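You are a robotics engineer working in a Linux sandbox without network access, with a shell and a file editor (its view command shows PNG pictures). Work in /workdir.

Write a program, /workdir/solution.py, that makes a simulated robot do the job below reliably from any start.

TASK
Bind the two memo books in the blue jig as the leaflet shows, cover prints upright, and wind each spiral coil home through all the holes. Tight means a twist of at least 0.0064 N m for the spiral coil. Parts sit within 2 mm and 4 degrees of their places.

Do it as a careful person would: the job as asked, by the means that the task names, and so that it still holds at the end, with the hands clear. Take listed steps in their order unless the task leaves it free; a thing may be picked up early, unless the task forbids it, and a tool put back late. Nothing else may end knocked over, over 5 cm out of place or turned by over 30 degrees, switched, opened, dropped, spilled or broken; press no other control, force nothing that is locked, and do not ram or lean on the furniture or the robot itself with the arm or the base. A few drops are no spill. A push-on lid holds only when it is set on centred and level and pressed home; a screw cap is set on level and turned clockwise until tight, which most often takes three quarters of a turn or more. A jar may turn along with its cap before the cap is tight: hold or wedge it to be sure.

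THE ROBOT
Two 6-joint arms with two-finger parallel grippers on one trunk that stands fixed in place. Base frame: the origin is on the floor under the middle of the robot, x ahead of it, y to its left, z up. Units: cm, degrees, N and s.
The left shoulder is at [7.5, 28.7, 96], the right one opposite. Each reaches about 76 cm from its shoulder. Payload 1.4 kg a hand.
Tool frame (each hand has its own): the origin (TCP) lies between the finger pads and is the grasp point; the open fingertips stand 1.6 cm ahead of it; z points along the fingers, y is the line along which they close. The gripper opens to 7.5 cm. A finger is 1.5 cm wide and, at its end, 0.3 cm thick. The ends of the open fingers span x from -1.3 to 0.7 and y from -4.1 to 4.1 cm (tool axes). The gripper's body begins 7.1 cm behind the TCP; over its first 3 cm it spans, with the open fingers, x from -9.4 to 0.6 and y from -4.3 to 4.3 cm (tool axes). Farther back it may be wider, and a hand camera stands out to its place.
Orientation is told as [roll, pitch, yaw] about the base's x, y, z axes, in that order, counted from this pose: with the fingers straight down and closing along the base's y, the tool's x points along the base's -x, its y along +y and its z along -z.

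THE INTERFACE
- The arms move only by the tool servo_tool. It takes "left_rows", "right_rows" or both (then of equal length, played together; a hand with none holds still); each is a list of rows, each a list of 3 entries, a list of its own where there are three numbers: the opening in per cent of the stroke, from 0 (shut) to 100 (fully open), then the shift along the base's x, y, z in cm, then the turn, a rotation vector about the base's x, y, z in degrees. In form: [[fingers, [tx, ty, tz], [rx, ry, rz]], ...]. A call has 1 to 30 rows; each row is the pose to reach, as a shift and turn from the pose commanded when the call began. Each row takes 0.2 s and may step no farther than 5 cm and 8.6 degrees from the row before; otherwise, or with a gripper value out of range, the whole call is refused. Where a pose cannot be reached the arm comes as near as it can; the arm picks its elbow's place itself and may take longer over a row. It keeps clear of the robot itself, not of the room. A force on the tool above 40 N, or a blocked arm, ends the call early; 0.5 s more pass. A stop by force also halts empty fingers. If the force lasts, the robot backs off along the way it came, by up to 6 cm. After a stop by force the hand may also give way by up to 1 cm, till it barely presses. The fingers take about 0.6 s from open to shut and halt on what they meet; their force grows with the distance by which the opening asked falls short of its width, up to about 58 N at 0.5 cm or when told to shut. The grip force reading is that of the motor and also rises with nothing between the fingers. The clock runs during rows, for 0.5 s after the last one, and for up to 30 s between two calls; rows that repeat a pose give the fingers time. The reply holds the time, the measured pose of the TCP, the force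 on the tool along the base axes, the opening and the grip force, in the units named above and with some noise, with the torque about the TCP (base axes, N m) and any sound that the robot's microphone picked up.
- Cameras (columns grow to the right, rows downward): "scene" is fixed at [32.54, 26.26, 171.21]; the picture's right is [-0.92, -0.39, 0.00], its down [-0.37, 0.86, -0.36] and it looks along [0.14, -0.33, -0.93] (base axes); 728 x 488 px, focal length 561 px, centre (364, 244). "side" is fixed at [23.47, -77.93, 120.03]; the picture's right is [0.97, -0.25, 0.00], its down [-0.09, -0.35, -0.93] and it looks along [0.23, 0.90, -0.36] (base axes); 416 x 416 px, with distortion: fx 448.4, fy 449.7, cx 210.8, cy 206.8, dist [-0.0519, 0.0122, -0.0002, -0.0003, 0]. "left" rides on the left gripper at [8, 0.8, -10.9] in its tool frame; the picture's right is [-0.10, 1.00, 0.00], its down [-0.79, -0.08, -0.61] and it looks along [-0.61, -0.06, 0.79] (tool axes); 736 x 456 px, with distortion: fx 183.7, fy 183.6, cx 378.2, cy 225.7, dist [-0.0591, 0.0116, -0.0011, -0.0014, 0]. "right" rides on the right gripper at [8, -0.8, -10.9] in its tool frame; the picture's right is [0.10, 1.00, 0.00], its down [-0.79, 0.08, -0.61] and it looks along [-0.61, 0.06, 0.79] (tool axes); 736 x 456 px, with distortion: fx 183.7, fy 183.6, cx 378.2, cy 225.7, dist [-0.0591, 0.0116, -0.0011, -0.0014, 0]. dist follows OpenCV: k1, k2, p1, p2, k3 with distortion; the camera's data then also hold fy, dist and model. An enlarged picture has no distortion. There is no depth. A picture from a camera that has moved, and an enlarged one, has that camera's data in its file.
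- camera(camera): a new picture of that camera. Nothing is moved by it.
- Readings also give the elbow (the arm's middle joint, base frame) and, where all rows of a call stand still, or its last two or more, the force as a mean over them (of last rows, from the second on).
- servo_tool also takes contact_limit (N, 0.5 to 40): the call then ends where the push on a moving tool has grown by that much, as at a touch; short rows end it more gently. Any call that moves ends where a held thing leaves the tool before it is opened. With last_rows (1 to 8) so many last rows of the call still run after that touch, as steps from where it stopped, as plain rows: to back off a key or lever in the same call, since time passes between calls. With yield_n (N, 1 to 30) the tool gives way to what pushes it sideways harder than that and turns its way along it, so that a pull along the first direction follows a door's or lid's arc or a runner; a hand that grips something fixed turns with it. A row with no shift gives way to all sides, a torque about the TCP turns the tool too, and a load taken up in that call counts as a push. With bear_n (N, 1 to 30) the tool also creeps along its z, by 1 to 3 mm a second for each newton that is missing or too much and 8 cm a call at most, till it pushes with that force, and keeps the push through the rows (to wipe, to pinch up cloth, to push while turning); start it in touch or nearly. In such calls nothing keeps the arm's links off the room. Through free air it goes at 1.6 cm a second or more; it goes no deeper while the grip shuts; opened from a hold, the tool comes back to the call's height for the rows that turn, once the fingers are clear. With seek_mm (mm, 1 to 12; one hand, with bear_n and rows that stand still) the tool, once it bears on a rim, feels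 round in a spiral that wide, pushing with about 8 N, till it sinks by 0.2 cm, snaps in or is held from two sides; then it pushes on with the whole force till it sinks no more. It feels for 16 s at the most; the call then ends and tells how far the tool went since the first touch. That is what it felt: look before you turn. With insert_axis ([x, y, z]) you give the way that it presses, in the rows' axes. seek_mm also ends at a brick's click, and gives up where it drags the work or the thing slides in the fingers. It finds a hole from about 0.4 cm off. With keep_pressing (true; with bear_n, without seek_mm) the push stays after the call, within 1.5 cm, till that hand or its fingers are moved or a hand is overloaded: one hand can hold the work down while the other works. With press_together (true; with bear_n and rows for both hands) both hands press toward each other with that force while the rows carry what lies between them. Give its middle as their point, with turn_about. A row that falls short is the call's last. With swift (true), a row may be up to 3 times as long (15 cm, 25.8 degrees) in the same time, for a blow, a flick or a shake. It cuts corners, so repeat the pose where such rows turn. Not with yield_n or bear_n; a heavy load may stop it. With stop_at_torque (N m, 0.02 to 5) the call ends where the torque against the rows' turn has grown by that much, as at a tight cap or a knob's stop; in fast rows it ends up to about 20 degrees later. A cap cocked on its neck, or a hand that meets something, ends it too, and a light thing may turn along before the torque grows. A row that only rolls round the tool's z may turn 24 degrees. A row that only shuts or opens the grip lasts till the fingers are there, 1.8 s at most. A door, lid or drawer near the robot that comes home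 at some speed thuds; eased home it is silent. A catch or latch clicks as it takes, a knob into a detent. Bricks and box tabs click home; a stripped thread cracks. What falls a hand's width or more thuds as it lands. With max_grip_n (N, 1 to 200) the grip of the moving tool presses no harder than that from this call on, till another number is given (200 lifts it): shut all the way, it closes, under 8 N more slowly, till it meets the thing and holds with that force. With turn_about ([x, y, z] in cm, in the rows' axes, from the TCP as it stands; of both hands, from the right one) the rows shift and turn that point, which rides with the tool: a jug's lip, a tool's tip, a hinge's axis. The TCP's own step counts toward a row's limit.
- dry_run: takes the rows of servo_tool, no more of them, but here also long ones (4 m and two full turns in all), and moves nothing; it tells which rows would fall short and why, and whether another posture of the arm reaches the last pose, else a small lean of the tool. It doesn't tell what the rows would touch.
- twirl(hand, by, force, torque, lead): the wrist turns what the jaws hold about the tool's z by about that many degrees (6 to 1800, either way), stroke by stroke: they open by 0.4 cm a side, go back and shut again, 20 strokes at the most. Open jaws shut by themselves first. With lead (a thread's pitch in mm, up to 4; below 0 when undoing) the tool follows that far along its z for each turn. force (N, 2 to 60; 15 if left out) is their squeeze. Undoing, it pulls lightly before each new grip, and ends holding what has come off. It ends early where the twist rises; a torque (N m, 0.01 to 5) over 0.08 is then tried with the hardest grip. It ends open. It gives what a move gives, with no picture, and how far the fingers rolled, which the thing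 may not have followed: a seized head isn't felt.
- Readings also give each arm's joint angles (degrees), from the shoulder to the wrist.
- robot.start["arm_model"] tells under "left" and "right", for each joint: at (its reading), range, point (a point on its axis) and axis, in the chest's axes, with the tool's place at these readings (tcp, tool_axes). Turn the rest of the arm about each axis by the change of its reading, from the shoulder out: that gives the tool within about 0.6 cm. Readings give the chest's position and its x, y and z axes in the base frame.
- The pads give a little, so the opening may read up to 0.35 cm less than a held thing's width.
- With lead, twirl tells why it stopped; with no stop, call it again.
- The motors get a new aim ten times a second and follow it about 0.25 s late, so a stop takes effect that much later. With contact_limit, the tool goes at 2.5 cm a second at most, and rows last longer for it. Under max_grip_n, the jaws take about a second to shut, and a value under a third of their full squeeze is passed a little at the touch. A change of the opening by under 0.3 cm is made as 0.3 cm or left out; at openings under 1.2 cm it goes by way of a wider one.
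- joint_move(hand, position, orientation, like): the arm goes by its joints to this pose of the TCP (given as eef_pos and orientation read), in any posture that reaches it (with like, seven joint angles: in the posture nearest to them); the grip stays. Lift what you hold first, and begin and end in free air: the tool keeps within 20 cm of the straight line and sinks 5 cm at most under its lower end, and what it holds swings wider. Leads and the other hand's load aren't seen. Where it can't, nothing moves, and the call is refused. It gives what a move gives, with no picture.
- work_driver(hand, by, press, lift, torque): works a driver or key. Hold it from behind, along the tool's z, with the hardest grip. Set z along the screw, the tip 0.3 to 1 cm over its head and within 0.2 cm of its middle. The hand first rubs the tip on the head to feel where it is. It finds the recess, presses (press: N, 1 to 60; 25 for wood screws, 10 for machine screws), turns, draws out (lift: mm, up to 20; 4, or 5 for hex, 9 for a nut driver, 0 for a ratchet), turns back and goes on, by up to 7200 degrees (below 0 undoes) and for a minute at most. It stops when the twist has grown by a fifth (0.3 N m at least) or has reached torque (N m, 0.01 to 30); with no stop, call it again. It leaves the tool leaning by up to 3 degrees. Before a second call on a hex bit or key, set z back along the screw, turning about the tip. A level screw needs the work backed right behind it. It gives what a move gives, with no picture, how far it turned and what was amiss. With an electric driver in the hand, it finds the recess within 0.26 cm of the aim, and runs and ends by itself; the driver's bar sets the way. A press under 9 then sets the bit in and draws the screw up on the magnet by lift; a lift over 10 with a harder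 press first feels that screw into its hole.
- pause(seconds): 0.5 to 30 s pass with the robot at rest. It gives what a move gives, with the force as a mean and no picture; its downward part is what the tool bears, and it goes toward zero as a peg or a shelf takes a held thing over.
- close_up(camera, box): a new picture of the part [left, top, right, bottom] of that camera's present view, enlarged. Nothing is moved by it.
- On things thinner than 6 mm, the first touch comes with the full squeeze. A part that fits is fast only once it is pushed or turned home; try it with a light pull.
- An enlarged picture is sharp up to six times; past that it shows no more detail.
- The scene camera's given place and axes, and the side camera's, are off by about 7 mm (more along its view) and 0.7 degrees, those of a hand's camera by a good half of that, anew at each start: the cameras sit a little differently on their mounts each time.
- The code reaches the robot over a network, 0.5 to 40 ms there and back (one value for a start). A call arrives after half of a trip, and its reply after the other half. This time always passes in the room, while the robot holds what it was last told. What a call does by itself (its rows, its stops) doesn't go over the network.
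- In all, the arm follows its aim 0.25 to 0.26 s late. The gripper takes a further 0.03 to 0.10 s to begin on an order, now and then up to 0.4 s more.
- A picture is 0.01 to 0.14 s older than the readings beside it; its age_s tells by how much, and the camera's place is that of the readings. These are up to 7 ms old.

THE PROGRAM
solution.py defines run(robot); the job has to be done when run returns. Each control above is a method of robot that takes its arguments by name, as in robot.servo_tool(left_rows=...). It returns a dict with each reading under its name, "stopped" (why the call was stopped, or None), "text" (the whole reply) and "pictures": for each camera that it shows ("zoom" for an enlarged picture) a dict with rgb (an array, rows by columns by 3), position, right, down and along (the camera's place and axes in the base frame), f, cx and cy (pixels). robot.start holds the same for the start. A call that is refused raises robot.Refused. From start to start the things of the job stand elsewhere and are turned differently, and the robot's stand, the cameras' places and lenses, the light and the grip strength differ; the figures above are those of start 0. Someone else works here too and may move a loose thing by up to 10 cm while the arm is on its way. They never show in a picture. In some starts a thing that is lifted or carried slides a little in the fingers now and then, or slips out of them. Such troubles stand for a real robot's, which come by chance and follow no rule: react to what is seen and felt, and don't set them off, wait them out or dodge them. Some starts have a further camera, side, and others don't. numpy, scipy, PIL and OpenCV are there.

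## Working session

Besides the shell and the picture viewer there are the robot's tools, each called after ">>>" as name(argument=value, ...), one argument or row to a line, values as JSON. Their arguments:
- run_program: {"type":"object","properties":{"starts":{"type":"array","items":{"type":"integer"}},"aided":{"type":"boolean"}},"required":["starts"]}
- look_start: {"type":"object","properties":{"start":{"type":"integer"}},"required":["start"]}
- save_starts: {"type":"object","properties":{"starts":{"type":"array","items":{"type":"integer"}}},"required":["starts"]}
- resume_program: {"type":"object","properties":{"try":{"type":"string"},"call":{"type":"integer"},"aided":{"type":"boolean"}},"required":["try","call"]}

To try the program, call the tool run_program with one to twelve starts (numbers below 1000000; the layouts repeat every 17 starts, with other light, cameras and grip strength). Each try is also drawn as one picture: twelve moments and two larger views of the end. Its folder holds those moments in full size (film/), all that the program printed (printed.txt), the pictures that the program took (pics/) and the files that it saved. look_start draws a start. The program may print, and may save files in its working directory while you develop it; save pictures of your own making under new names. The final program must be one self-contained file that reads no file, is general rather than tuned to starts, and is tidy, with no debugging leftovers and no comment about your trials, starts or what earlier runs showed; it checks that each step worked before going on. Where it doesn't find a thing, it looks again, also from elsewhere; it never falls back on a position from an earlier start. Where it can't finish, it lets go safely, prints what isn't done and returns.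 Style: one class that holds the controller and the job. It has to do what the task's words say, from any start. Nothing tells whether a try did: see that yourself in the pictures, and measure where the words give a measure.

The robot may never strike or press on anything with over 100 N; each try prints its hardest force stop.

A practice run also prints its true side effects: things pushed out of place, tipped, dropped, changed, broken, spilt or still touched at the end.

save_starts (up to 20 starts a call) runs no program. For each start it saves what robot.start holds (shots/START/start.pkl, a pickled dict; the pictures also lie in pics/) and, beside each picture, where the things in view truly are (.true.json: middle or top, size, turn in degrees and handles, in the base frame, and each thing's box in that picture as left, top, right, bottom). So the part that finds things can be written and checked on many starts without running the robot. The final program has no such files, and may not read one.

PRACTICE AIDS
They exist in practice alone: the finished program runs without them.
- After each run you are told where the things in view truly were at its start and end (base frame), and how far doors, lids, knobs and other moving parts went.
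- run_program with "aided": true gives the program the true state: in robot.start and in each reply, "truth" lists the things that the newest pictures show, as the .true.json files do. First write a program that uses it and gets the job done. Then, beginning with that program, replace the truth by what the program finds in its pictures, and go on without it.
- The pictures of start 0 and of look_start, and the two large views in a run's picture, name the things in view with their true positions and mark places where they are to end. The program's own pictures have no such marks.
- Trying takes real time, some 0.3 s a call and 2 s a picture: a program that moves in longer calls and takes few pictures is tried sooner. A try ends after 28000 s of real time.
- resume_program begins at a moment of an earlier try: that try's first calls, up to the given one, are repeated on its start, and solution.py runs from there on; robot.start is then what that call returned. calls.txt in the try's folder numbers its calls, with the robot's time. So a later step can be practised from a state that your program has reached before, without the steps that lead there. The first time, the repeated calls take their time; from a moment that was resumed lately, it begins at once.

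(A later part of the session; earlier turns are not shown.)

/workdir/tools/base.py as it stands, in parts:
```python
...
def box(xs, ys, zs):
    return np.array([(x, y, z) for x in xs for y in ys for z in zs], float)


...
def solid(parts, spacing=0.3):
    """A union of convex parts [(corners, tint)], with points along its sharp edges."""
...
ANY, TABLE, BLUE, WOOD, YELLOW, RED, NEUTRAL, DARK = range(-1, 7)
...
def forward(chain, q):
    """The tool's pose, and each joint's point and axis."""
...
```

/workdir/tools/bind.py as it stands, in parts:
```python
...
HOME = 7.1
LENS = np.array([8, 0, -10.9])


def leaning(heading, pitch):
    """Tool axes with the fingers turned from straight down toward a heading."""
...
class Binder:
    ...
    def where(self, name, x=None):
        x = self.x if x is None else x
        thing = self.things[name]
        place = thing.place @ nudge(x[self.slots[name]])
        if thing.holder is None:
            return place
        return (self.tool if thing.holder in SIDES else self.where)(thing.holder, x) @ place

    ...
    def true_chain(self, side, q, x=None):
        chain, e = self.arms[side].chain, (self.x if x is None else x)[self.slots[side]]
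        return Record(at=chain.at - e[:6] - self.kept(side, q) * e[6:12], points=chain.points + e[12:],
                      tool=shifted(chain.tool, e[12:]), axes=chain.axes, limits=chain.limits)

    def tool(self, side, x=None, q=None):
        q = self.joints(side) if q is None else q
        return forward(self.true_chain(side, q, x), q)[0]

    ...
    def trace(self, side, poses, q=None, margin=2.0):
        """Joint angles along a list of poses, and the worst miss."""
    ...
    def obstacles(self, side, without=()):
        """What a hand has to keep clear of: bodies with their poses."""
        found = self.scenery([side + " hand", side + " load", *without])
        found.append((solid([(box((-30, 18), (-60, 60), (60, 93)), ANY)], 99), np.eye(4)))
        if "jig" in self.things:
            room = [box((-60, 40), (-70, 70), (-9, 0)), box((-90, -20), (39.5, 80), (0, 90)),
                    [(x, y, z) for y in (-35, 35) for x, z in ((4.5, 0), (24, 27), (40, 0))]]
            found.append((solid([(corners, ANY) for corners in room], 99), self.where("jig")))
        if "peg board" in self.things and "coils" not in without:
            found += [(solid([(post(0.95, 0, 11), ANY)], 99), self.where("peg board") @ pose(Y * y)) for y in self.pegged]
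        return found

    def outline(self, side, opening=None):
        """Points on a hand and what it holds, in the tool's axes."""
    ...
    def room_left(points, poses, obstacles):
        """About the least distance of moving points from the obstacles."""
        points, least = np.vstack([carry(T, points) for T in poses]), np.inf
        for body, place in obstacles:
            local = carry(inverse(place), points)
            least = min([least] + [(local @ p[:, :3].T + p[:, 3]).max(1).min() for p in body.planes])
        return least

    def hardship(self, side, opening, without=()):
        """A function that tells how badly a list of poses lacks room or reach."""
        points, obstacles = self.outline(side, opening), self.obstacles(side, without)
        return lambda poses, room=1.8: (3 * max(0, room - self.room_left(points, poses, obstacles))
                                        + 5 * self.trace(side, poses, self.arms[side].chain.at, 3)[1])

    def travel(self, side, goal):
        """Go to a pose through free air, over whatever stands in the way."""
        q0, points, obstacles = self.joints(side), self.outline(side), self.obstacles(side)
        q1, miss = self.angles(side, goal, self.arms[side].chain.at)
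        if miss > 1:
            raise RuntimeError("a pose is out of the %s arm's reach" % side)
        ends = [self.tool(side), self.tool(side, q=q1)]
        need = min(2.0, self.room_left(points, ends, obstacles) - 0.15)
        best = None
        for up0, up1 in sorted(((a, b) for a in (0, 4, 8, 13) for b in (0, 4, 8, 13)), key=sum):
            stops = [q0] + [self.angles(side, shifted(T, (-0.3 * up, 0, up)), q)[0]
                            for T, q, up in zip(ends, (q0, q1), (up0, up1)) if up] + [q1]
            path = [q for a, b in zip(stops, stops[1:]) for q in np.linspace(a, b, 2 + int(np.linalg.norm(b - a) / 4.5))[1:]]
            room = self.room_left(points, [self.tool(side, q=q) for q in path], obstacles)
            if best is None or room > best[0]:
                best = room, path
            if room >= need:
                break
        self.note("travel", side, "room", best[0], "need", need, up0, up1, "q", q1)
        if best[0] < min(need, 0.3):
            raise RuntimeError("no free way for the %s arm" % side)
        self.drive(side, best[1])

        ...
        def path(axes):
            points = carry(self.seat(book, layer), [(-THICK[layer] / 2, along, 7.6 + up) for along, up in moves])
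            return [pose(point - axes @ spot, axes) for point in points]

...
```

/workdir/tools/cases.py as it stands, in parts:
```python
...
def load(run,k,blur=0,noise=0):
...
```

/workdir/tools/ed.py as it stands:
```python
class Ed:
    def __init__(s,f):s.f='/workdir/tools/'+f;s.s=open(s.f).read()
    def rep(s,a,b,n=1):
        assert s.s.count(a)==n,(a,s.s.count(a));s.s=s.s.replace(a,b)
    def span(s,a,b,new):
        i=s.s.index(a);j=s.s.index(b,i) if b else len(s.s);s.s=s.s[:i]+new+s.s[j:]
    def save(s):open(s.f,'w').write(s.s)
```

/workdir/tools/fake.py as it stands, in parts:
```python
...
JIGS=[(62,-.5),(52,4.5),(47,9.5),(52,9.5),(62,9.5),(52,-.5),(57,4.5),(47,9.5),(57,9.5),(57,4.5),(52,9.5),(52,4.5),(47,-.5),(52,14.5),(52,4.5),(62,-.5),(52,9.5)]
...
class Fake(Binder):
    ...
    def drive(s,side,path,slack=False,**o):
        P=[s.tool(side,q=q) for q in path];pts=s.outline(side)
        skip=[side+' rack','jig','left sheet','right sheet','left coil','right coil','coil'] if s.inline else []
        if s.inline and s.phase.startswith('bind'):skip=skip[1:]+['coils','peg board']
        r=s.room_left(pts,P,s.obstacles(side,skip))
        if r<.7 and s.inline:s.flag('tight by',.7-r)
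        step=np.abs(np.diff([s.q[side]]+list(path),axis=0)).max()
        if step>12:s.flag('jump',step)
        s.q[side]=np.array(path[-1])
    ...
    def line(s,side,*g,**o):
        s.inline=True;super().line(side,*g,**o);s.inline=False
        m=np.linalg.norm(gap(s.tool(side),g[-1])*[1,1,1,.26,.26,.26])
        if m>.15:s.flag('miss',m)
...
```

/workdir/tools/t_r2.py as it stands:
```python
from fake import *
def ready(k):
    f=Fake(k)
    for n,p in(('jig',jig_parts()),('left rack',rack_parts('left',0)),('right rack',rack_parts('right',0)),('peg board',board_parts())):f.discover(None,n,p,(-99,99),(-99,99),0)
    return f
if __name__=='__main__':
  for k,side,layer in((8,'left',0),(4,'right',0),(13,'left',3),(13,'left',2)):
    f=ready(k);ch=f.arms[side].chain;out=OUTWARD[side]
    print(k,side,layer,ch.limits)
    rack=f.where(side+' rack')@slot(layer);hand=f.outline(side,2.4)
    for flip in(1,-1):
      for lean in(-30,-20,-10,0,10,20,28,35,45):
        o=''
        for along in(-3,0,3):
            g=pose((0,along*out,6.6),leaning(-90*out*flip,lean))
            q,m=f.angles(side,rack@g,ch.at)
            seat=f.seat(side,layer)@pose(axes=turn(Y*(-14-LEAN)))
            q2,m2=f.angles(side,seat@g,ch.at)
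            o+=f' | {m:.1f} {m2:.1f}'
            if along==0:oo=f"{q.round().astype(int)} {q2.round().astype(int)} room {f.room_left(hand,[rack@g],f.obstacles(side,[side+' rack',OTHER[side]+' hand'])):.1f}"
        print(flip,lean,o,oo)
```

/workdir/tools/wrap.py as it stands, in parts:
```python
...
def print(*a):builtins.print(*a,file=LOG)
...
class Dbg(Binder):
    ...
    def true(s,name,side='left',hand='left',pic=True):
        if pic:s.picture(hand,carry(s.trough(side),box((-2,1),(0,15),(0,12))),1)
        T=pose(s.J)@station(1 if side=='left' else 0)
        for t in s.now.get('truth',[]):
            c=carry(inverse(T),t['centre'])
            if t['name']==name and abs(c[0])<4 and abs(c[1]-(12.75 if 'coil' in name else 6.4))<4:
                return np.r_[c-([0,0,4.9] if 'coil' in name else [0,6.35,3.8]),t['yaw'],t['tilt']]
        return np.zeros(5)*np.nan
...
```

>>> run_program(
  starts=[25,21,19,29,30,17],
)

```text
start 25: the program ran to its end; ended at 982 s after 472 calls; force stops 0; side effects: none; picture: runs/056_start25/film.png
truly, at the start (base frame, cm): back board middle [58.6, 36.7, 78.4], turned -86.0 degrees; squared block middle [55.0, 36.4, 78.4], turned -86.0 degrees; ruled block middle [51.4, 36.2, 78.4], turned -86.0 degrees; front cover middle [47.8, 35.9, 78.4], turned -86.0 degrees; back board middle [48.5, -6.2, 78.4], turned -89.0 degrees; squared block middle [44.9, -6.3, 78.4], turned -89.0 degrees; ruled block middle [41.3, -6.3, 78.4], turned -89.0 degrees; front cover middle [37.7, -6.4, 78.4], turned -89.0 degrees; spiral coil middle [47.9, 16.4, 80.1], turned -87.0 degrees; spiral coil middle [48.3, 8.4, 80.1], turned -87.0 degrees; sheet rack middle [43.1, -6.3, 75.3], turned -89.0 degrees; peg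 board middle [48.1, 12.4, 76.1], turned -87.0 degrees; sheet rack middle [53.2, 36.3, 75.3], turned -86.0 degrees
truly, at the end (base frame, cm): back board middle [57.4, 17.1, 79.3], turned -90.0 degrees; squared block middle [57.1, 17.0, 79.4], turned -90.0 degrees; ruled block middle [56.7, 17.0, 79.5], turned -90.0 degrees; front cover middle [56.4, 17.0, 79.6], turned -90.0 degrees; back board middle [57.4, 1.7, 79.3], turned -90.0 degrees; squared block middle [57.1, 1.6, 79.4], turned -90.0 degrees; ruled block middle [56.7, 1.6, 79.5], turned -90.0 degrees; front cover middle [56.4, 1.6, 79.6], turned -90.0 degrees; spiral coil middle [57.3, 23.4, 81.0], turned -87.0 degrees; spiral coil middle [57.3, 8.0, 81.0], turned -87.0 degrees; sheet rack middle [43.8, -6.3, 75.3], turned -88.0 degrees; peg board middle [48.2, 12.4, 76.1], turned -87.0 degrees; sheet rack middle [53.9, 36.3, 75.3], turned -85.0 degrees; parts bin middle [17.0, 64.0, 109.3], turned 0.0 degrees; leaflet middle [74.9, 3.9, 87.3], turned -84.0 degrees
Both books are bound.

start 21: the program ran to its end; ended at 1198 s after 517 calls; force stops 0; side effects: w coil is still touched; picture: runs/056_start21/film.png
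truly, at the start (base frame, cm): back board middle [49.7, 32.0, 78.4], turned -87.0 degrees; squared block middle [46.1, 31.8, 78.4], turned -87.0 degrees; ruled block middle [42.5, 31.6, 78.4], turned -87.0 degrees; front cover middle [38.9, 31.4, 78.4], turned -87.0 degrees; back board middle [56.1, -10.1, 78.4], turned -80.0 degrees; squared block middle [52.5, -10.7, 78.4], turned -80.0 degrees; ruled block middle [49.0, -11.4, 78.4], turned -80.0 degrees; front cover middle [45.5, -12.0, 78.4], turned -80.0 degrees; spiral coil middle [44.6, 11.0, 80.1], turned -98.0 degrees; spiral coil middle [43.5, 3.1, 80.1], turned -98.0 degrees; peg board middle [44.0, 7.0, 76.1], turned -98.0 degrees; sheet rack middle [44.3, 31.7, 75.3], turned -87.0 degrees; sheet rack middle [50.8, -11.0, 75.3], turned -80.0 degrees
truly, at the end (base frame, cm): back board middle [62.3, 17.0, 79.4], turned -90.0 degrees; squared block middle [62.1, 17.0, 79.4], turned -90.0 degrees; ruled block middle [61.7, 17.0, 79.5], turned -90.0 degrees; front cover middle [61.4, 17.0, 79.6], turned -90.0 degrees; back board middle [62.4, 1.6, 79.3], turned -90.0 degrees; squared block middle [62.1, 1.7, 79.4], turned -90.0 degrees; ruled block middle [61.7, 1.6, 79.5], turned -90.0 degrees; front cover middle [61.4, 1.6, 79.6], turned -90.0 degrees; spiral coil middle [62.2, 23.3, 81.0], turned -100.0 degrees; spiral coil middle [31.4, -16.9, 83.6], turned -100.0 degrees; sheet rack middle [49.6, -12.7, 75.3], turned -72.0 degrees; peg board middle [44.1, 7.3, 76.1], turned -96.0 degrees
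call 502 TROUBLE the coil doesn't catch in the right book
call 510 TROUBLE row 9 steps farther than a row can; nothing moved
Stopped: row 9 steps farther than a row can; nothing moved. Not done: binding the right book.
Clearing the hands was cut short: row 9 steps farther than a row can; nothing moved.
Clearing the hands was cut short: row 9 steps farther than a row can; nothing moved.
Clearing the hands was cut short: row 9 steps farther than a row can; nothing moved.

start 19: the program ran to its end; ended at 1282 s after 681 calls; force stops 0; side effects: none; picture: runs/056_start19/film.png
truly, at the start (base frame, cm): back board middle [35.5, 33.0, 78.4], turned -87.0 degrees; squared block middle [31.9, 32.8, 78.4], turned -87.0 degrees; ruled block middle [28.3, 32.6, 78.4], turned -87.0 degrees; front cover middle [24.7, 32.4, 78.4], turned -87.0 degrees; back board middle [35.5, -7.5, 78.4], turned -71.0 degrees; squared block middle [32.1, -8.6, 78.4], turned -71.0 degrees; ruled block middle [28.7, -9.8, 78.4], turned -71.0 degrees; front cover middle [25.3, -11.0, 78.4], turned -71.0 degrees; spiral coil middle [26.1, 16.6, 80.1], turned -83.0 degrees; spiral coil middle [27.0, 8.7, 80.1], turned -83.0 degrees; sheet rack middle [30.1, 32.7, 75.3], turned -87.0 degrees; sheet rack middle [30.4, -9.2, 75.3], turned -71.0 degrees; peg board middle [26.6, 12.7, 76.1], turned -83.0 degrees; parts bin middle [7.0, 64.0, 109.3], turned 0.0 degrees; leaflet middle [67.2, 5.8, 87.3], turned -89.0 degrees
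truly, at the end (base frame, cm): back board middle [47.4, 17.0, 79.3], turned -90.0 degrees; squared block middle [32.1, 32.9, 78.4], turned -86.0 degrees; ruled block middle [28.5, 32.6, 78.4], turned -86.0 degrees; front cover middle [25.0, 32.4, 78.4], turned -86.0 degrees; back board middle [35.5, -7.5, 78.4], turned -71.0 degrees; squared block middle [32.1, -8.6, 78.4], turned -71.0 degrees; ruled block middle [28.7, -9.8, 78.4], turned -71.0 degrees; front cover middle [25.3, -11.0, 78.4], turned -71.0 degrees; spiral coil middle [26.1, 16.6, 80.1], turned -83.0 degrees; spiral coil middle [27.0, 8.7, 80.1], turned -83.0 degrees; sheet rack middle [30.4, -9.2, 75.3], turned -71.0 degrees; sheet rack middle [30.3, 32.7, 75.3], turned -86.0 degrees; peg board middle [26.6, 12.7, 76.1], turned -83.0 degrees; leaflet middle [67.2, 5.8, 87.3], turned -89.0 degrees
call 215 TROUBLE a sheet of the left book isn't in its seat
call 364 TROUBLE a sheet of the left book isn't in its seat
call 524 TROUBLE a sheet of the left book isn't in its seat
call 673 TROUBLE a sheet of the left book isn't in its seat
Stopped: a sheet of the left book isn't in its seat. Not done: laying the back board of the left book; laying the back board of the right book; laying the squared block of the left book; laying the squared block of the right book; laying the ruled block of the left book; laying the ruled block of the right book; laying the cover of the left book; laying the cover of the right book; binding the left book; binding the right book.

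start 29: the program ran to its end; ended at 90 s after 53 calls; force stops 0; side effects: none; picture: runs/056_start29/film.png
truly, at the start (base frame, cm): back board middle [39.5, 26.6, 78.4], turned -96.0 degrees; squared block middle [35.9, 27.0, 78.4], turned -96.0 degrees; ruled block middle [32.3, 27.4, 78.4], turned -96.0 degrees; front cover middle [28.7, 27.7, 78.4], turned -96.0 degrees; back board middle [39.7, -26.0, 78.4], turned -100.0 degrees; squared block middle [36.2, -25.4, 78.4], turned -100.0 degrees; ruled block middle [32.6, -24.8, 78.4], turned -100.0 degrees; front cover middle [29.1, -24.2, 78.4], turned -100.0 degrees; spiral coil middle [36.0, -4.1, 80.1], turned -67.0 degrees; spiral coil middle [39.2, -11.4, 80.1], turned -67.0 degrees; sheet rack middle [34.1, 27.2, 75.3], turned -96.0 degrees; peg board middle [37.6, -7.7, 76.1], turned -67.0 degrees; sheet rack middle [34.4, -25.1, 75.3], turned -100.0 degrees; leaflet middle [64.6, 7.6, 87.3], turned -97.0 degrees; type galley middle [36.5, -75.5, 74.4], turned -90.0 degrees
truly, at the end (base frame, cm): back board middle [39.4, 26.6, 78.4], turned -96.0 degrees; squared block middle [35.9, 27.0, 78.4], turned -96.0 degrees; ruled block middle [32.3, 27.4, 78.4], turned -96.0 degrees; front cover middle [28.7, 27.7, 78.4], turned -96.0 degrees; back board middle [39.7, -26.0, 78.4], turned -100.0 degrees; squared block middle [36.2, -25.4, 78.4], turned -100.0 degrees; ruled block middle [32.6, -24.8, 78.4], turned -100.0 degrees; front cover middle [29.1, -24.2, 78.4], turned -100.0 degrees; spiral coil middle [36.0, -4.1, 80.1], turned -67.0 degrees; spiral coil middle [39.2, -11.4, 80.1], turned -67.0 degrees; sheet rack middle [34.4, -25.1, 75.3], turned -100.0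 degrees; sheet rack middle [34.1, 27.2, 75.3], turned -96.0 degrees; peg board middle [37.6, -7.7, 76.1], turned -67.0 degrees; leaflet middle [64.6, 7.6, 87.3], turned -97.0 degrees
call 42 TROUBLE the left hand has missed its sheet
Stopped: the left arm was stopped: stopped in row 3 (left hand): the arm was blocked (forearm on something outside); the commanded pose is now the measured one. Not done: laying the back board of the left book; laying the back board of the right book; laying the squared block of the left book; laying the squared block of the right book; laying the ruled block of the left book; laying the ruled block of the right book; laying the cover of the left book; laying the cover of the right book; binding the left book; binding the right book.

start 30: the program ran to its end; ended at 1082 s after 508 calls; force stops 0; side effects: none; picture: runs/056_start30/film.png
truly, at the start (base frame, cm): back board middle [48.3, 37.4, 78.4], turned -104.0 degrees; squared block middle [44.8, 38.3, 78.4], turned -104.0 degrees; ruled block middle [41.3, 39.2, 78.4], turned -104.0 degrees; front cover middle [37.8, 40.1, 78.4], turned -104.0 degrees; back board middle [44.2, -0.1, 78.4], turned -88.0 degrees; squared block middle [40.6, -0.3, 78.4], turned -88.0 degrees; ruled block middle [37.0, -0.4, 78.4], turned -88.0 degrees; front cover middle [33.4, -0.5, 78.4], turned -88.0 degrees; spiral coil middle [39.4, 21.9, 80.1], turned -105.0 degrees; spiral coil middle [37.4, 14.2, 80.1], turned -105.0 degrees; peg board middle [38.4, 18.1, 76.1], turned -105.0 degrees; sheet rack middle [43.1, 38.7, 75.3], turned -104.0 degrees; type galley middle [41.5, -60.5, 74.4], turned -90.0 degrees; sheet rack middle [38.8, -0.4, 75.3], turned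 -88.0 degrees; parts bin middle [12.0, 69.0, 109.3], turned 0.0 degrees
truly, at the end (base frame, cm): back board middle [52.4, 22.0, 79.3], turned -90.0 degrees; squared block middle [52.1, 22.0, 79.4], turned -90.0 degrees; ruled block middle [51.7, 22.0, 79.5], turned -90.0 degrees; front cover middle [51.4, 22.0, 79.6], turned -90.0 degrees; back board middle [52.4, 6.7, 79.3], turned -90.0 degrees; squared block middle [52.1, 6.6, 79.4], turned -90.0 degrees; ruled block middle [51.7, 6.6, 79.5], turned -90.0 degrees; front cover middle [51.4, 6.6, 79.6], turned -90.0 degrees; spiral coil middle [52.3, 28.4, 81.0], turned -106.0 degrees; spiral coil middle [52.3, 13.0, 81.0], turned -105.0 degrees; sheet rack middle [38.9, -0.3, 75.3], turned -88.0 degrees; sheet rack middle [43.0, 38.7, 75.3], turned -105.0 degrees; peg board middle [38.5, 18.0, 76.1], turned -106.0 degrees; parts bin middle [12.0, 69.0, 109.3], turned 0.0 degrees
Both books are bound.

start 17: the program ran to its end; ended at 968 s after 484 calls; force stops 0; side effects: none; picture: runs/056_start17/film.png
truly, at the start (base frame, cm): back board middle [53.2, 21.4, 78.4], turned -74.0 degrees; squared block middle [49.7, 20.4, 78.4], turned -74.0 degrees; ruled block middle [46.3, 19.4, 78.4], turned -74.0 degrees; front cover middle [42.8, 18.4, 78.4], turned -74.0 degrees; back board middle [50.0, -25.7, 78.4], turned -98.0 degrees; squared block middle [46.4, -25.2, 78.4], turned -98.0 degrees; ruled block middle [42.9, -24.7, 78.4], turned -98.0 degrees; front cover middle [39.3, -24.2, 78.4], turned -98.0 degrees; spiral coil middle [45.9, 0.1, 80.1], turned -77.0 degrees; spiral coil middle [47.7, -7.6, 80.1], turned -77.0 degrees; sheet rack middle [44.6, -25.0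, 75.3], turned -98.0 degrees; peg board middle [46.8, -3.8, 76.1], turned -77.0 degrees; sheet rack middle [48.0, 19.9, 75.3], turned -74.0 degrees
truly, at the end (base frame, cm): back board middle [62.4, 7.0, 79.3], turned -90.0 degrees; squared block middle [62.1, 7.0, 79.4], turned -90.0 degrees; ruled block middle [61.7, 7.0, 79.5], turned -90.0 degrees; front cover middle [61.4, 7.0, 79.6], turned -90.0 degrees; back board middle [62.4, -8.4, 79.3], turned -90.0 degrees; squared block middle [62.1, -8.4, 79.4], turned -90.0 degrees; ruled block middle [61.7, -8.4, 79.5], turned -90.0 degrees; front cover middle [61.4, -8.4, 79.6], turned -90.0 degrees; spiral coil middle [62.3, 13.3, 81.0], turned -75.0 degrees; spiral coil middle [62.3, -2.0, 81.0], turned -63.0 degrees; sheet rack middle [47.4, 19.7, 75.3], turned -73.0 degrees; sheet rack middle [44.3, -24.9, 75.3], turned -98.0 degrees; peg board middle [46.9, -3.8, 76.1], turned -76.0 degrees; parts bin middle [22.0, 54.0, 109.3], turned 0.0 degrees
Both books are bound.
```

```bash
cd /workdir; cat runs/056_start29/log.txt | cut -c1-190; sed -n 30,60p runs/056_start29/calls.txt | cut -c1-200
```

```text
== step finding the jig and the parts call 0 t=0.0
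   travel left room 12.56 need 2.0 0 0 q [ 32.68   4.39  91.01  64.85 102.23  30.55]
   fit1 l other [ 0.22 -0.38 -0.23  0.36  0.12  0.13] sd [0.01 0.   0.02 0.1  0.17 0.14] share 0.94 surprise 3 
   travel right room 8.57 need 2.0 0 0 q [ 32.69   4.43  90.98  64.84 102.23  30.54]
   fit2 r other [-0.    0.28 -0.31 -0.15  0.15  0.23] sd [0.01 0.   0.02 0.11 0.17 0.15] share 0.90 surprise 3 
   travel left room 10.05 need 2.0 0 0 q [ 35.55  -0.94  96.94  62.8  104.49  32.83]
   seek jig 0.83 46.2 -0.8 0
   fit3 l jig [ 0.59  0.01 -0.35 -0.93  2.    0.94] sd [0.02 0.01 0.03 0.13 0.26 0.1 ] share 0.74 surprise 1 
   travel left room 9.43 need 2.0 0 0 q [ 24.53 -13.95 113.18  50.46  75.58 -18.65]
   fit4 l jig [ 0.25 -0.39  0.28 -0.31 -0.09 -0.3 ] sd [0.12 0.11 0.16 0.56 1.03 0.41] share 0.84 surprise 1 
   travel left room 9.13 need 2.0 0 0 q [ 31.68   4.3  114.09  30.35  72.85 -57.64]
   fit5 l jig [-0.25 -0.5   0.04 -0.9  -0.54 -0.29] sd [0.02 0.04 0.05 0.2  0.28 0.09] share 0.83 surprise 6 
   fit6 l other [ 0.06 -0.    0.04 -0.08 -0.4  -0.15] sd [0.02 0.   0.04 0.1  0.3  0.13] share 0.75 surprise 6 
   travel left room 9.09 need 2.0 0 0 q [26.26 11.34 85.61 83.9  87.9  27.33]
   fit7 l jig [-0.38  0.41 -0.34  0.51  0.67  0.06] sd [0.11 0.07 0.17 0.68 1.17 0.44] share 0.81 surprise 1 
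   seek left rack 0.67 34.92 26.82 0
   fit8 l left rack [-0.28  0.6   0.03 -0.04 -0.36 -6.13] sd [0.01 0.01 0.03 0.16 0.09 0.05] share 0.92 surprise 2 
   travel left room 10.13 need 2.0 0 0 q [ 23.8  -13.36 112.92  50.32  74.56 -20.66]
   fit9 r jig [-1.09 -0.99 -1.33 -0.34  4.15  0.26] sd [0.09 0.05 0.15 0.56 1.04 0.4 ] share 0.80 surprise 6 
   travel right room 8.88 need 2.0 0 0 q [ 29.01   4.85 113.97  32.12  72.04 -60.46]
   fit10 r jig [-0.43  0.88  0.31  0.23 -0.79 -0.4 ] sd [0.02 0.04 0.05 0.2  0.29 0.09] share 0.76 surprise 5 
   fit11 r other [ 0.07 -0.   -0.   -0.18 -0.63 -0.15] sd [0.02 0.   0.04 0.11 0.27 0.18] share 0.61 surprise 9 
   travel right room 9.09 need 2.0 0 0 q [25.76 10.59 86.42 84.95 89.52 26.61]
   fit12 r jig [-0.66 -0.4  -0.39 -0.56  0.94  0.28] sd [0.14 0.08 0.22 0.74 1.28 0.52] share 0.76 surprise 2 
   seek right rack 0.74 36.01 -24.8 -9
   fit13 r right rack [-0.42 -0.09 -0.07  0.23 -0.11 -0.02] sd [0.01 0.01 0.03 0.17 0.11 0.08] share 0.90 surprise 1 
   travel right room 10.42 need 2.0 0 0 q [ 22.98 -13.8  113.35  51.92  75.65 -21.17]
   travel left room 10.48 need 2.0 0 0 q [26.31 10.63 86.57 83.75 88.08 26.95]
   fit14 l jig [-0.2   0.17 -0.15  0.21  0.35 -0.04] sd [0.12 0.07 0.18 0.7  1.18 0.46] share 0.85 surprise 0 
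   seek peg board 0.86 38.42 -7.65 18
   fit15 l peg board [ 0.19  0.08 -0.35 -0.23 -0.12  5.67] sd [0.02 0.06 0.09 0.27 0.64 0.08] share 0.91 surprise 4 
   travel left room 10.01 need 2.0 0 0 q [ 23.73 -14.02 113.61  50.08  74.56 -20.53]
== step laying the back board of the left book call 32 t=56.7
   plan left 0 0.01 [28, 1] 0 -14
   travel left room 2.36 need 2.0 0 0 q [ -3.53  22.67 105.17  57.89  60.46 -99.68]
   fit16 l left rack [-0.06  0.01 -0.02  0.11 -0.13  0.43] sd [0.01 0.01 0.02 0.13 0.11 0.07] share 0.63 surprise 0 
   fit17 l left rack [-0.02 -0.02 -0.02  0.04  0.05  0.04] sd [0.01 0.01 0.02 0.12 0.1  0.07] share 0.64 surprise 0 
== closing left call 41 t=71.3
   width 0.0 held [-2.12  0.87 -2.56 -0.23  4.27  1.2 ]
   TROUBLE the left hand has missed its sheet
   call 44 servo_tool STOP stopped in row 3 (left hand): the arm was blocked (forearm on something outside); the commanded pose is now the measured one 004, 1.0]]
hardest press of base, trunk or arm so far: 40 N
stops so far: 1
stopped in row 3 (left hand): the arm was blocked (forearm on something outside); the commanded pose is now the measured one
   travel left room 4.77 need 2.0 0 0 q [ 23.74 -14.01 113.59  50.02  74.6  -20.58]
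   travel right room 10.49 need 2.0 0 0 q [ 22.93 -13.59 113.09  52.06  75.59 -21.34]
   travel left room 10.0 need 2.0 0 0 q [ 23.74 -14.01 113.59  50.02  74.6  -20.58]
   travel right room 10.49 need 2.0 0 0 q [ 22.93 -13.59 113.09  52.06  75.59 -21.34]
30 51.9 s camera
31 52.5 s close_up
32 56.7 s servo_tool
33 57.7 s servo_tool
34 62.9 s servo_tool
35 62.9 s close_up
36 65.2 s servo_tool
37 65.2 s close_up
38 68.0 s servo_tool
39 69.1 s servo_tool
40 70.2 s servo_tool
41 71.3 s servo_tool
42 73.0 s servo_tool
43 74.2 s servo_tool
44 75.1 s servo_tool
45 76.0 s servo_tool
46 78.8 s servo_tool
47 83.9 s servo_tool
48 84.8 s servo_tool
49 86.0 s servo_tool
50 86.9 s servo_tool
51 88.0 s servo_tool
52 89.0 s servo_tool
53 90.1 s servo_tool
```

```bash
cd /workdir; ls runs/056_start29/film; cat runs/056_start29/film/*.json 2>/dev/null | head -5 | cut -c1-600; python3 - <<'E'
from PIL import Image
import glob
f=sorted(glob.glob('/workdir/runs/056_start29/film/*'));print([ (x.split('/')[-1],Image.open(x).size) for x in f if x.endswith(('png','jpg'))])
E
```

```text
00_0s.png
01_8s.png
02_24s.png
03_29s.png
04_35s.png
05_48s.png
06_57s.png
07_68s.png
08_73s.png
09_79s.png
10_89s.png
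11_90s.png
[('00_0s.png', (640, 400)), ('01_8s.png', (640, 400)), ('02_24s.png', (640, 400)), ('03_29s.png', (640, 400)), ('04_35s.png', (640, 400)), ('05_48s.png', (640, 400)), ('06_57s.png', (640, 400)), ('07_68s.png', (640, 400)), ('08_73s.png', (640, 400)), ('09_79s.png', (640, 400)), ('10_89s.png', (640, 400)), ('11_90s.png', (640, 400))]
```

```bash
cd /workdir; python3 - <<'E'
from PIL import Image
a=Image.open('/workdir/runs/056_start29/film/07_68s.png');b=Image.open('/workdir/runs/056_start29/pics/000_scene.png') if __import__('os').path.exists('/workdir/runs/056_start29/pics/000_scene.png') else Image.open('/workdir/shots/12/pics/000_scene.png')
im=Image.new('RGB',(640+728,488));im.paste(a,(0,0));im.paste(b,(640,0));im.save('/workdir/v/a.png')
E
```

```text
(no output)
```

View /workdir/v/a.png

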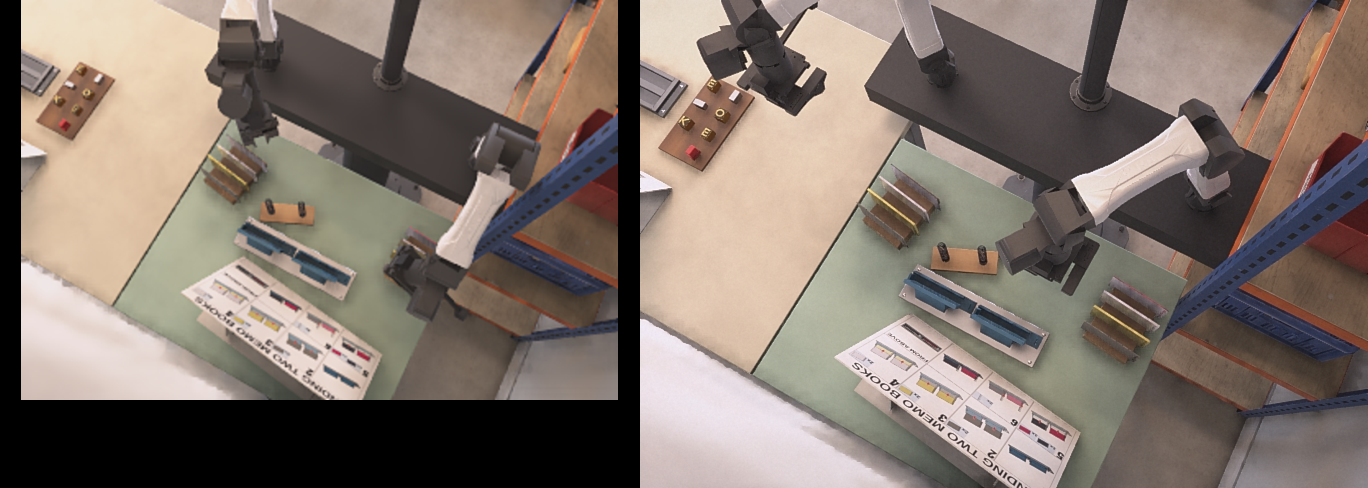

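```bash
cd /workdir; cat shots/12/pics/000_scene.json; echo; python3 - <<'E'
import json,numpy as np,glob,sys
sys.path.insert(0,'/workdir/tools')
c=json.load(open('/workdir/shots/12/pics/000_scene.json'))
P=np.array(c['position']);R=np.array([c['right'],c['down'],c['along']])
def ray(u,v):return np.array([(u-c['cx'])/c['f'],(v-c['cy'])/c['f'],1])@R
for u,v in((1368-640,95),(1368-640,150),(1190-640,312),(1170-640,338),(1185-640,270),(1100-640,440)):
    r=ray(u,v);print((u,v),[ (P+r*(z-P[2])/r[2]).round(1).tolist() for z in(74,100,120,140)])
from fake import JIGS
for s in range(17):
    T={}
    for f in sorted(glob.glob(f'/workdir/shots/{s}/pics/*.true.json')):
        for t in json.load(open(f))['things']:T[(t['name'],tuple(t['centre']))]=t
    print(s,JIGS[s],[(t['name'],t['centre']) for t in T.values() if not any(w in t['name'] for w in('rack','jig','peg','leaflet','board','block','cover','coil'))])
E
```

```text
{"position": [47.62, -7.38, 211.25], "right": [0.7174, 0.6966, 0.0], "down": [0.6872, -0.7077, -0.1641], "along": [-0.1143, 0.1177, -0.9864], "f": 670.4, "cx": 364.0, "cy": 244.0, "age_s": 0.039}
(728, 95) [[65.3, 87.0, 74.0], [62.0, 69.1, 100.0], [59.4, 55.4, 120.0], [56.8, 41.6, 140.0]]
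(728, 150) [[73.1, 77.4, 74.0], [68.3, 61.3, 100.0], [64.6, 49.0, 120.0], [60.8, 36.6, 140.0]]
(550, 312) [[68.8, 25.3, 74.0], [64.7, 19.1, 100.0], [61.7, 14.4, 120.0], [58.6, 9.6, 140.0]]
(530, 338) [[69.3, 18.6, 74.0], [65.2, 13.7, 100.0], [62.1, 9.9, 120.0], [58.9, 6.1, 140.0]]
(545, 270) [[62.3, 31.1, 74.0], [59.5, 23.8, 100.0], [57.4, 18.2, 120.0], [55.2, 12.6, 140.0]]
(460, 440) [[72.7, -6.0, 74.0], [68.0, -6.2, 100.0], [64.3, -6.4, 120.0], [60.7, -6.7, 140.0]]
0 (62, -0.5) []
1 (52, 4.5) []
2 (47, 9.5) []
3 (52, 9.5) [('type galley', [41.5, -65.5, 74.4])]
4 (62, 9.5) []
5 (52, -0.5) []
6 (57, 4.5) [('parts bin', [17.0, 59.0, 109.3])]
7 (47, 9.5) []
8 (57, 9.5) [('parts bin', [17.0, 64.0, 109.3])]
9 (57, 4.5) [('parts bin', [17.0, 59.0, 109.3])]
10 (52, 9.5) [('type galley', [41.5, -65.5, 74.4])]
11 (52, 4.5) [('type galley', [41.5, -70.5, 74.4])]
12 (47, -0.5) []
13 (52, 14.5) [('type galley', [41.5, -60.5, 74.4]), ('parts bin', [12.0, 69.0, 109.3])]
14 (52, 4.5) []
15 (62, -0.5) []
16 (52, 9.5) [('type galley', [41.5, -65.5, 74.4])]
```

```bash
cd /workdir; cat runs/056_start29/pics/000_scene.json; echo; python3 - <<'E'
import json,numpy as np,glob,sys
c=json.load(open('/workdir/runs/056_start29/pics/000_scene.json'))
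P=np.array(c['position']);R=np.array([c['right'],c['down'],c['along']])
def ray(u,v):return np.array([(u-c['cx'])/c['f'],(v-c['cy'])/c['f'],1])@R
for u,v in((728,95),(728,150),(550,312),(530,338),(545,270),(460,440),(490,320)):
    r=ray(u,v);print((u,v),[ (P+r*(z-P[2])/r[2]).round(1).tolist() for z in(74,100,120,140)])
E
```

```text
{"position": [65.73, 18.36, 211.15], "right": [-0.4754, 0.8798, 0.0], "down": [0.8389, 0.4533, -0.3012], "along": [-0.265, -0.1432, -0.9536], "f": 670.4, "cx": 364.0, "cy": 244.0, "age_s": 0.11}
(728, 95) [[-44.0, 54.5, 74.0], [-23.2, 47.7, 100.0], [-7.2, 42.4, 120.0], [8.8, 37.1, 140.0]]
(728, 150) [[-30.7, 59.1, 74.0], [-12.4, 51.4, 100.0], [1.6, 45.5, 120.0], [15.7, 39.5, 140.0]]
(550, 312) [[22.3, 38.8, 74.0], [30.5, 34.9, 100.0], [36.9, 32.0, 120.0], [43.2, 29.0, 140.0]]
(530, 338) [[29.2, 37.4, 74.0], [36.1, 33.8, 100.0], [41.5, 31.0, 120.0], [46.8, 28.2, 140.0]]
(545, 270) [[14.5, 34.3, 74.0], [24.2, 31.2, 100.0], [31.7, 28.9, 120.0], [39.1, 26.6, 140.0]]
(460, 440) [[54.2, 33.5, 74.0], [56.4, 30.7, 100.0], [58.0, 28.5, 120.0], [59.7, 26.2, 140.0]]
(490, 320) [[29.7, 28.6, 74.0], [36.6, 26.6, 100.0], [41.8, 25.1, 120.0], [47.1, 23.7, 140.0]]
```

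```bash
cd /workdir/tools; python3 - <<'E'
from fake import *
from t_r2 import ready
f=ready(12);ch=f.arms['left'].chain
for q in([-3.53,22.67,105.17,57.89,60.46,-99.68],ch.at):
    T,p,a=forward(ch,np.array(q));print(T[:3,3]);print(np.c_[p,a])
import cv2
im=cv2.imread('/workdir/runs/056_start29/pics/000_scene.png')[60:420,440:728]
cv2.imwrite('/workdir/v/a.png',cv2.resize(im,None,fx=2.5,fy=2.5,interpolation=cv2.INTER_CUBIC))
E
```

```text
[39.79 27.65 86.09]
[[  6.03  30.01  91.9    0.     0.    -1.  ]
 [  8.02  30.13  95.99  -0.06   1.     0.  ]
 [ 18.18  30.75 120.35  -0.06   1.    -0.  ]
 [ 41.17  32.17 110.06  -0.06   1.    -0.  ]
 [ 44.35  32.37 102.3    0.99   0.06  -0.1 ]
 [ 40.23  30.37  99.64   0.06   0.5    0.87]]
[ 25.33   9.75 100.42]
[[  6.03  30.01  91.9    0.     0.    -1.  ]
 [  7.55  28.72  95.99   0.65   0.76   0.  ]
 [ 10.64  26.1  122.08   0.65   0.76   0.  ]
 [ 29.79   9.85 124.43   0.65   0.76   0.  ]
 [ 32.82   7.29 117.04   0.76  -0.65   0.  ]
 [ 29.79   9.81 113.5    0.     0.01   1.  ]]
```

View /workdir/v/a.png

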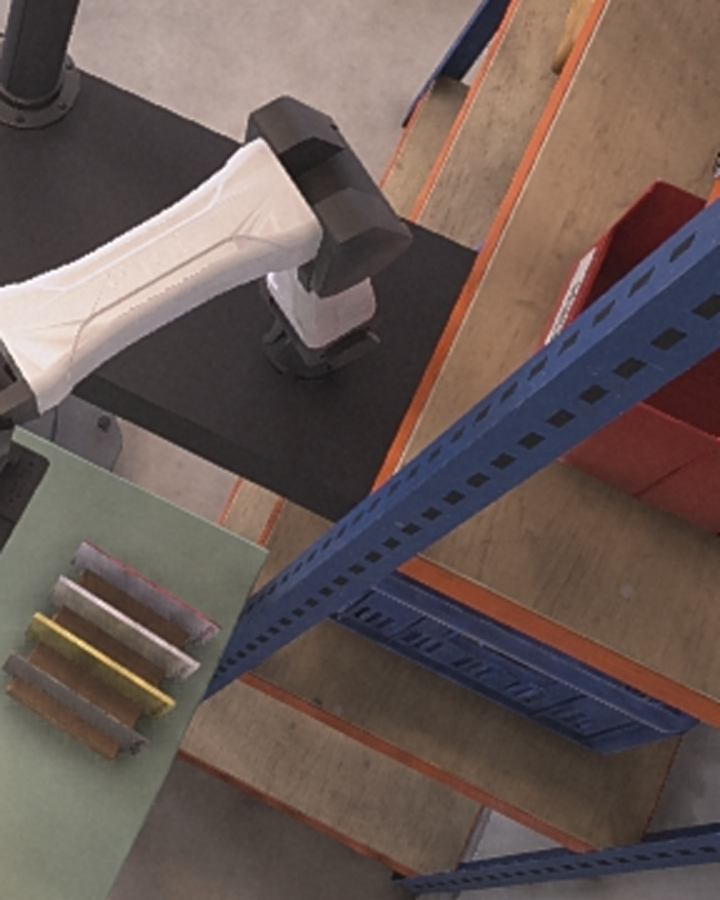

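```bash
cd /workdir; python3 - <<'E'
import json,numpy as np,glob,sys,cv2
sys.path.insert(0,'/workdir/tools')
from fake import *
c=json.load(open('/workdir/runs/056_start29/pics/000_scene.json'))
P=np.array(c['position']);R=np.array([c['right'],c['down'],c['along']])
def ray(u,v):return np.array([(u-c['cx'])/c['f'],(v-c['cy'])/c['f'],1])@R
J=np.array([47,-.5,0])
for n,(u,v),zs in(('beam',(590,256),(103,)),('beam',(682,60),(103,)),('beam2',(728,340),(103,)),('tablecorner',(440+268/2.5,60+550/2.5),(74,)),('tableedge',(440+105/2.5,420),(74,)),('L',(530,312),(74,90)),('L',(728,140),(150,170)),('R',(520,342),(50,74)),('R',(728,200),(150,170))):
    r=ray(u,v);print(n,[ (P+r*(z-P[2])/r[2]-J).round(1).tolist() for z in zs])
ims=[]
for s in(9,13,6,8,1,14):
    c=json.load(open(f'/workdir/shots/{s}/pics/000_scene.json'));print(s,c['position'])
E
```

```text
beam [[-27.5, 37.1, 103.0]]
beam [[-70.8, 37.5, 103.0]]
beam2 [[-25.0, 62.2, 103.0]]
tablecorner [[-30.7, 36.1, 74.0]]
tableedge [[1.7, 36.2, 74.0]]
L [[-22.7, 35.7, 74.0], [-17.9, 33.7, 90.0]]
L [[-25.3, 36.7, 150.0], [-10.9, 30.8, 170.0]]
R [[-22.1, 39.5, 50.0], [-16.1, 36.4, 74.0]]
R [[-19.1, 38.8, 150.0], [-6.7, 32.3, 170.0]]
9 [49.27, 32.04, 170.92]
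13 [8.21, -13.22, 175.77]
6 [48.81, 18.73, 177.18]
8 [28.32, -15.95, 172.31]
1 [67.35, -23.64, 203.85]
14 [1.97, 1.73, 147.99]
```

```bash
cd /workdir; python3 - <<'E'
import json,numpy as np,glob,sys,cv2
sys.path.insert(0,'/workdir/tools')
from fake import *
ims=[]
for s in(13,8,1,14,3,5,0,16,2,7,4,15,11,10):
    c=json.load(open(f'/workdir/shots/{s}/pics/000_scene.json'));im=cv2.imread(f'/workdir/shots/{s}/pics/000_scene.png')
    P=np.array(c['position']);R=np.array([c['right'],c['down'],c['along']]);J=np.array([*JIGS[s],0])
    def px(p):v=(np.array(p)+J-P)@R.T;return v[:2]/v[2]*c['f']+(c['cx'],c['cy'])
    m=px((-25,37,100))
    if not(30<m[0]<700 and 30<m[1]<460):continue
    k=3;im=cv2.resize(im,None,fx=k,fy=k,interpolation=cv2.INTER_CUBIC);L=lambda a,b,col:cv2.line(im,tuple((px(a)*k).astype(int).tolist()),tuple((px(b)*k).astype(int).tolist()),col,1)
    L((-22.5,35.8,60),(-22.5,35.8,135),(0,255,255));L((-28,35.8,60),(-28,35.8,135),(0,255,0));L((-22.5,40,60),(-22.5,40,135),(255,255,0))
    L((-22.5,35.8,103),(-60,35.8,103),(0,255,255));L((-22.5,35.8,103),(-22.5,60,103),(0,255,255));L((-30.7,36.1,74),(0,36.1,74),(255,0,255))
    im=cv2.copyMakeBorder(im,200,200,200,200,0);u,v=(m*k).astype(int);ims.append(im[v:v+400,u:u+400]);print(s)
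cv2.imwrite('/workdir/v/a.png',np.hstack(ims[:3]))
E
```

```text
13
8
1
14
5
16
2
7
4
15
10
```

View /workdir/v/a.png

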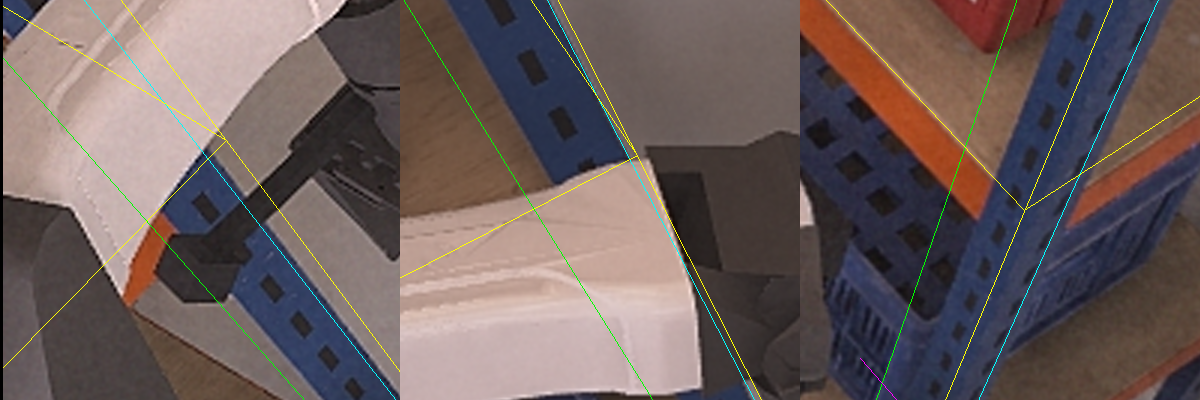

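```bash
cd /workdir/tools; python3 - <<'E'
from ed import *
e=Ed('bind.py')
e.rep('''            room = [box((-60, 40), (-70, 70), (-9, 0)), box((-90, -20), (39.5, 80), (0, 90)),
                    [(x, y, z) for y in (-35, 35) for x, z in ((4.5, 0), (24, 27), (40, 0))]]
            found.append((solid([(corners, ANY) for corners in room], 99), self.where("jig")))
''','''            found.append((FURNITURE, self.where("jig")))
''')
e.rep('''LENS = np.array([8, 0, -10.9])
''','''LENS = np.array([8, 0, -10.9])
FURNITURE = solid([(box((-60, 40), (-70, 70), (-9, 0)), ANY), (box((-90, -22.5), (36, 80), (0, 90)), ANY),
                   ([(x, y, z) for y in (-35, 35) for x, z in ((4.5, 0), (24, 27), (40, 0))], ANY)], 99)
''')
e.span('    def hardship(self','    def travel(','''    def elbow_room(self, side, path):
        """About the least distance of a moving forearm from the furniture."""
        if "jig" not in self.things:
            return np.inf
        joints = np.array([forward(self.true_chain(side, q), q)[1] for q in path])
        points = np.linspace(joints[:, 2], joints[:, 3], 9).reshape(-1, 3)
        return self.room_left(points, [np.eye(4)], [(FURNITURE, self.where("jig"))]) - 4.6

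    def hardship(self, side, opening, without=()):
        """A function that tells how badly a list of poses lacks room or reach."""
        points, obstacles = self.outline(side, opening), self.obstacles(side, without)

        def lack(poses, room=1.8):
            path, miss = self.trace(side, poses, self.arms[side].chain.at, 3)
            return 3 * max(0, room - min(self.room_left(points, poses, obstacles), self.elbow_room(side, path))) + 5 * miss
        return lack

''')
e.rep('''        need = min(2.0, self.room_left(points, ends, obstacles) - 0.15)
''','''        need = min(2.15, self.room_left(points, ends, obstacles), self.elbow_room(side, [q0, q1])) - 0.15
''')
e.rep('''            room = self.room_left(points, [self.tool(side, q=q) for q in path], obstacles)
''','''            room = min(self.room_left(points, [self.tool(side, q=q) for q in path], obstacles), self.elbow_room(side, path))
''')
e.save()
e=Ed('fake.py')
e.rep("        if r<.7 and s.inline:","        r=min(r,s.elbow_room(side,path))\n        if r<.7 and s.inline:")
e.save()
E
export OMP_NUM_THREADS=1 OPENBLAS_NUM_THREADS=1; python3 fake.py 0-16 | cut -c1-160;  python3 fake.py 12 | grep 'plan left'; python3 fake.py 9 | grep 'plan left';  python3 fake.py 2 | grep 'plan left'
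```

```text
0 [(62, 0, 0), (48, 20, 16), (45, -25, -8), (47, -4, 13)] Both books are bound. 13s
1 [(52, 4, 0), (38, 26, -6), (35, -17, -3), (35, 9, -23)] Both books are bound. 12s
2 [(47, 10, 0), (30, 33, 3), (30, -9, 19), (27, 13, 7)] Both books are bound. 14s
     inding the jig and the parts travel/stand_by/survey travel tight 0.41
3 [(52, 10, 0), (38, 25, -13), (41, -11, 27), (34, 7, -29)] Both books are bound. 12s
4 [(62, 10, 0), (44, 32, 3), (51, -11, 10), (44, 7, -8)] Both books are bound. 18s
     plan right 0 3.4 [28, 1] 3 -26
5 [(52, 0, 0), (34, 18, 13), (34, -17, 8), (41, 0, 6)] Both books are bound. 11s
     inding the jig and the parts travel/stand_by/find/survey travel tight 2.18
     inding the jig and the parts travel/survey travel tight 1.80
     inding the jig and the parts travel/stand_by/find/find_rack/survey travel tight 2.18
     inding the jig and the parts travel/find/find_board/survey travel tight 1.85
     inding the jig and the parts travel/stand_by/find/find_board/survey travel tight 2.18
      back board of the left book travel/fetch_sheet/lay travel tight 1.69
      back board of the left book travel/stand_by/lay travel tight 2.18
     uared block of the left book travel/fetch_sheet/lay travel tight 1.77
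     uared block of the left book travel/stand_by/lay travel tight 2.18
     ruled block of the left book travel/fetch_sheet/lay travel tight 1.79
     ruled block of the left book travel/stand_by/lay travel tight 2.18
     g the cover of the left book travel/fetch_sheet/lay travel tight 1.80
     g the cover of the left book travel/stand_by/lay travel tight 2.18
     binding the left book travel/fetch_coil/bind travel tight 1.89
     binding the left book travel/stand_by/bind travel tight 2.18
     binding the right book travel/watch/enter_coil/bind travel tight 1.60
     binding the right book travel/stand_by/wind_coil/bind travel tight 2.18
     binding the right book travel/stand_by/bind travel tight 2.18
6 [(57, 4, 0), (52, 30, 27), (43, -16, -10), (44, 4, 34)] Both books are bound. 12s
7 [(47, 10, 0), (34, 33, -11), (32, -12, -36), (35, 12, -10)] Both books are bound. 13s
8 [(57, 10, 0), (53, 36, 4), (43, -6, 1), (48, 12, 3)] Both books are bound. 13s
9 [(57, 4, 0), (38, 30, 2), (39, -19, 4), (42, 13, 9)] Both books are bound. 14s
10 [(52, 10, 0), (37, 29, -16), (38, -6, 3), (40, 12, 28)] Both books are bound. 12s
11 [(52, 4, 0), (42, 28, 16), (39, -18, -9), (36, -1, -37)] Both books are bound. 13s
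12 [(47, 0, 0), (34, 27, -6), (34, -25, -10), (38, -8, 23)] Both books are bound. 15s
     watch 2.75 [72, 12, 12]
     inding the jig and the parts travel/stand_by/find/survey travel tight 1.35
     inding the jig and the parts travel/survey travel tight 1.13
     inding the jig and the parts travel/stand_by/find/find_rack/survey travel tight 1.35
     inding the jig and the parts travel/find/find_board/survey travel tight 1.08
     inding the jig and the parts travel/stand_by/find/find_board/survey travel tight 1.35
      back board of the left book travel/fetch_sheet/lay travel tight 0.96
      back board of the left book travel/stand_by/lay travel tight 1.35
     uared block of the left book travel/fetch_sheet/lay travel tight 1.02
     uared block of the left book travel/stand_by/lay travel tight 1.35
     ruled block of the left book travel/fetch_sheet/lay travel tight 1.09
     ruled block of the left book travel/stand_by/lay travel tight 1.35
     g the cover of the left book travel/fetch_sheet/lay travel tight 1.15
     g the cover of the left book travel/stand_by/lay travel tight 1.35
     binding the left book travel/fetch_coil/bind travel tight 1.12
     binding the left book travel/stand_by/bind travel tight 1.35
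     binding the right book travel/watch/enter_coil/bind travel tight 0.91
     binding the right book travel/stand_by/wind_coil/bind travel tight 1.35
     binding the right book travel/stand_by/bind travel tight 1.35
13 [(52, 14, 0), (43, 39, -14), (39, 0, 2), (38, 18, -15)] Both books are bound. 14s
14 [(52, 4, 0), (40, 24, -11), (40, -12, -3), (43, 3, -9)] Both books are bound. 11s
15 [(62, 0, 0), (50, 22, 25), (44, -18, 9), (41, 5, -6)] Both books are bound. 14s
16 [(52, 10, 0), (39, 33, 30), (35, -13, -22), (33, 16, 34)] Both books are bound. 13s
    plan left 0 0.72 [10, 1] 0 -14
    plan left 1 0.91 [10, 1] 0 -14
    plan left 2 1.12 [0, 1] 0 -14
    plan left 3 2.1 [-12, 1] 0 -10
    plan left 0 0.19 [28, 1] 0 -14
    plan left 1 0.72 [20, -1] 0 -14
    plan left 2 1.52 [10, -3] 0 -14
    plan left 3 1.52 [10, -3] 0 -14
    plan left 0 0.0 [28, 1] 0 -14
    plan left 1 0.0 [28, 1] 0 -14
    plan left 2 0.32 [20, 1] 0 -14
    plan left 3 0.98 [28, -3] 0 -14
```

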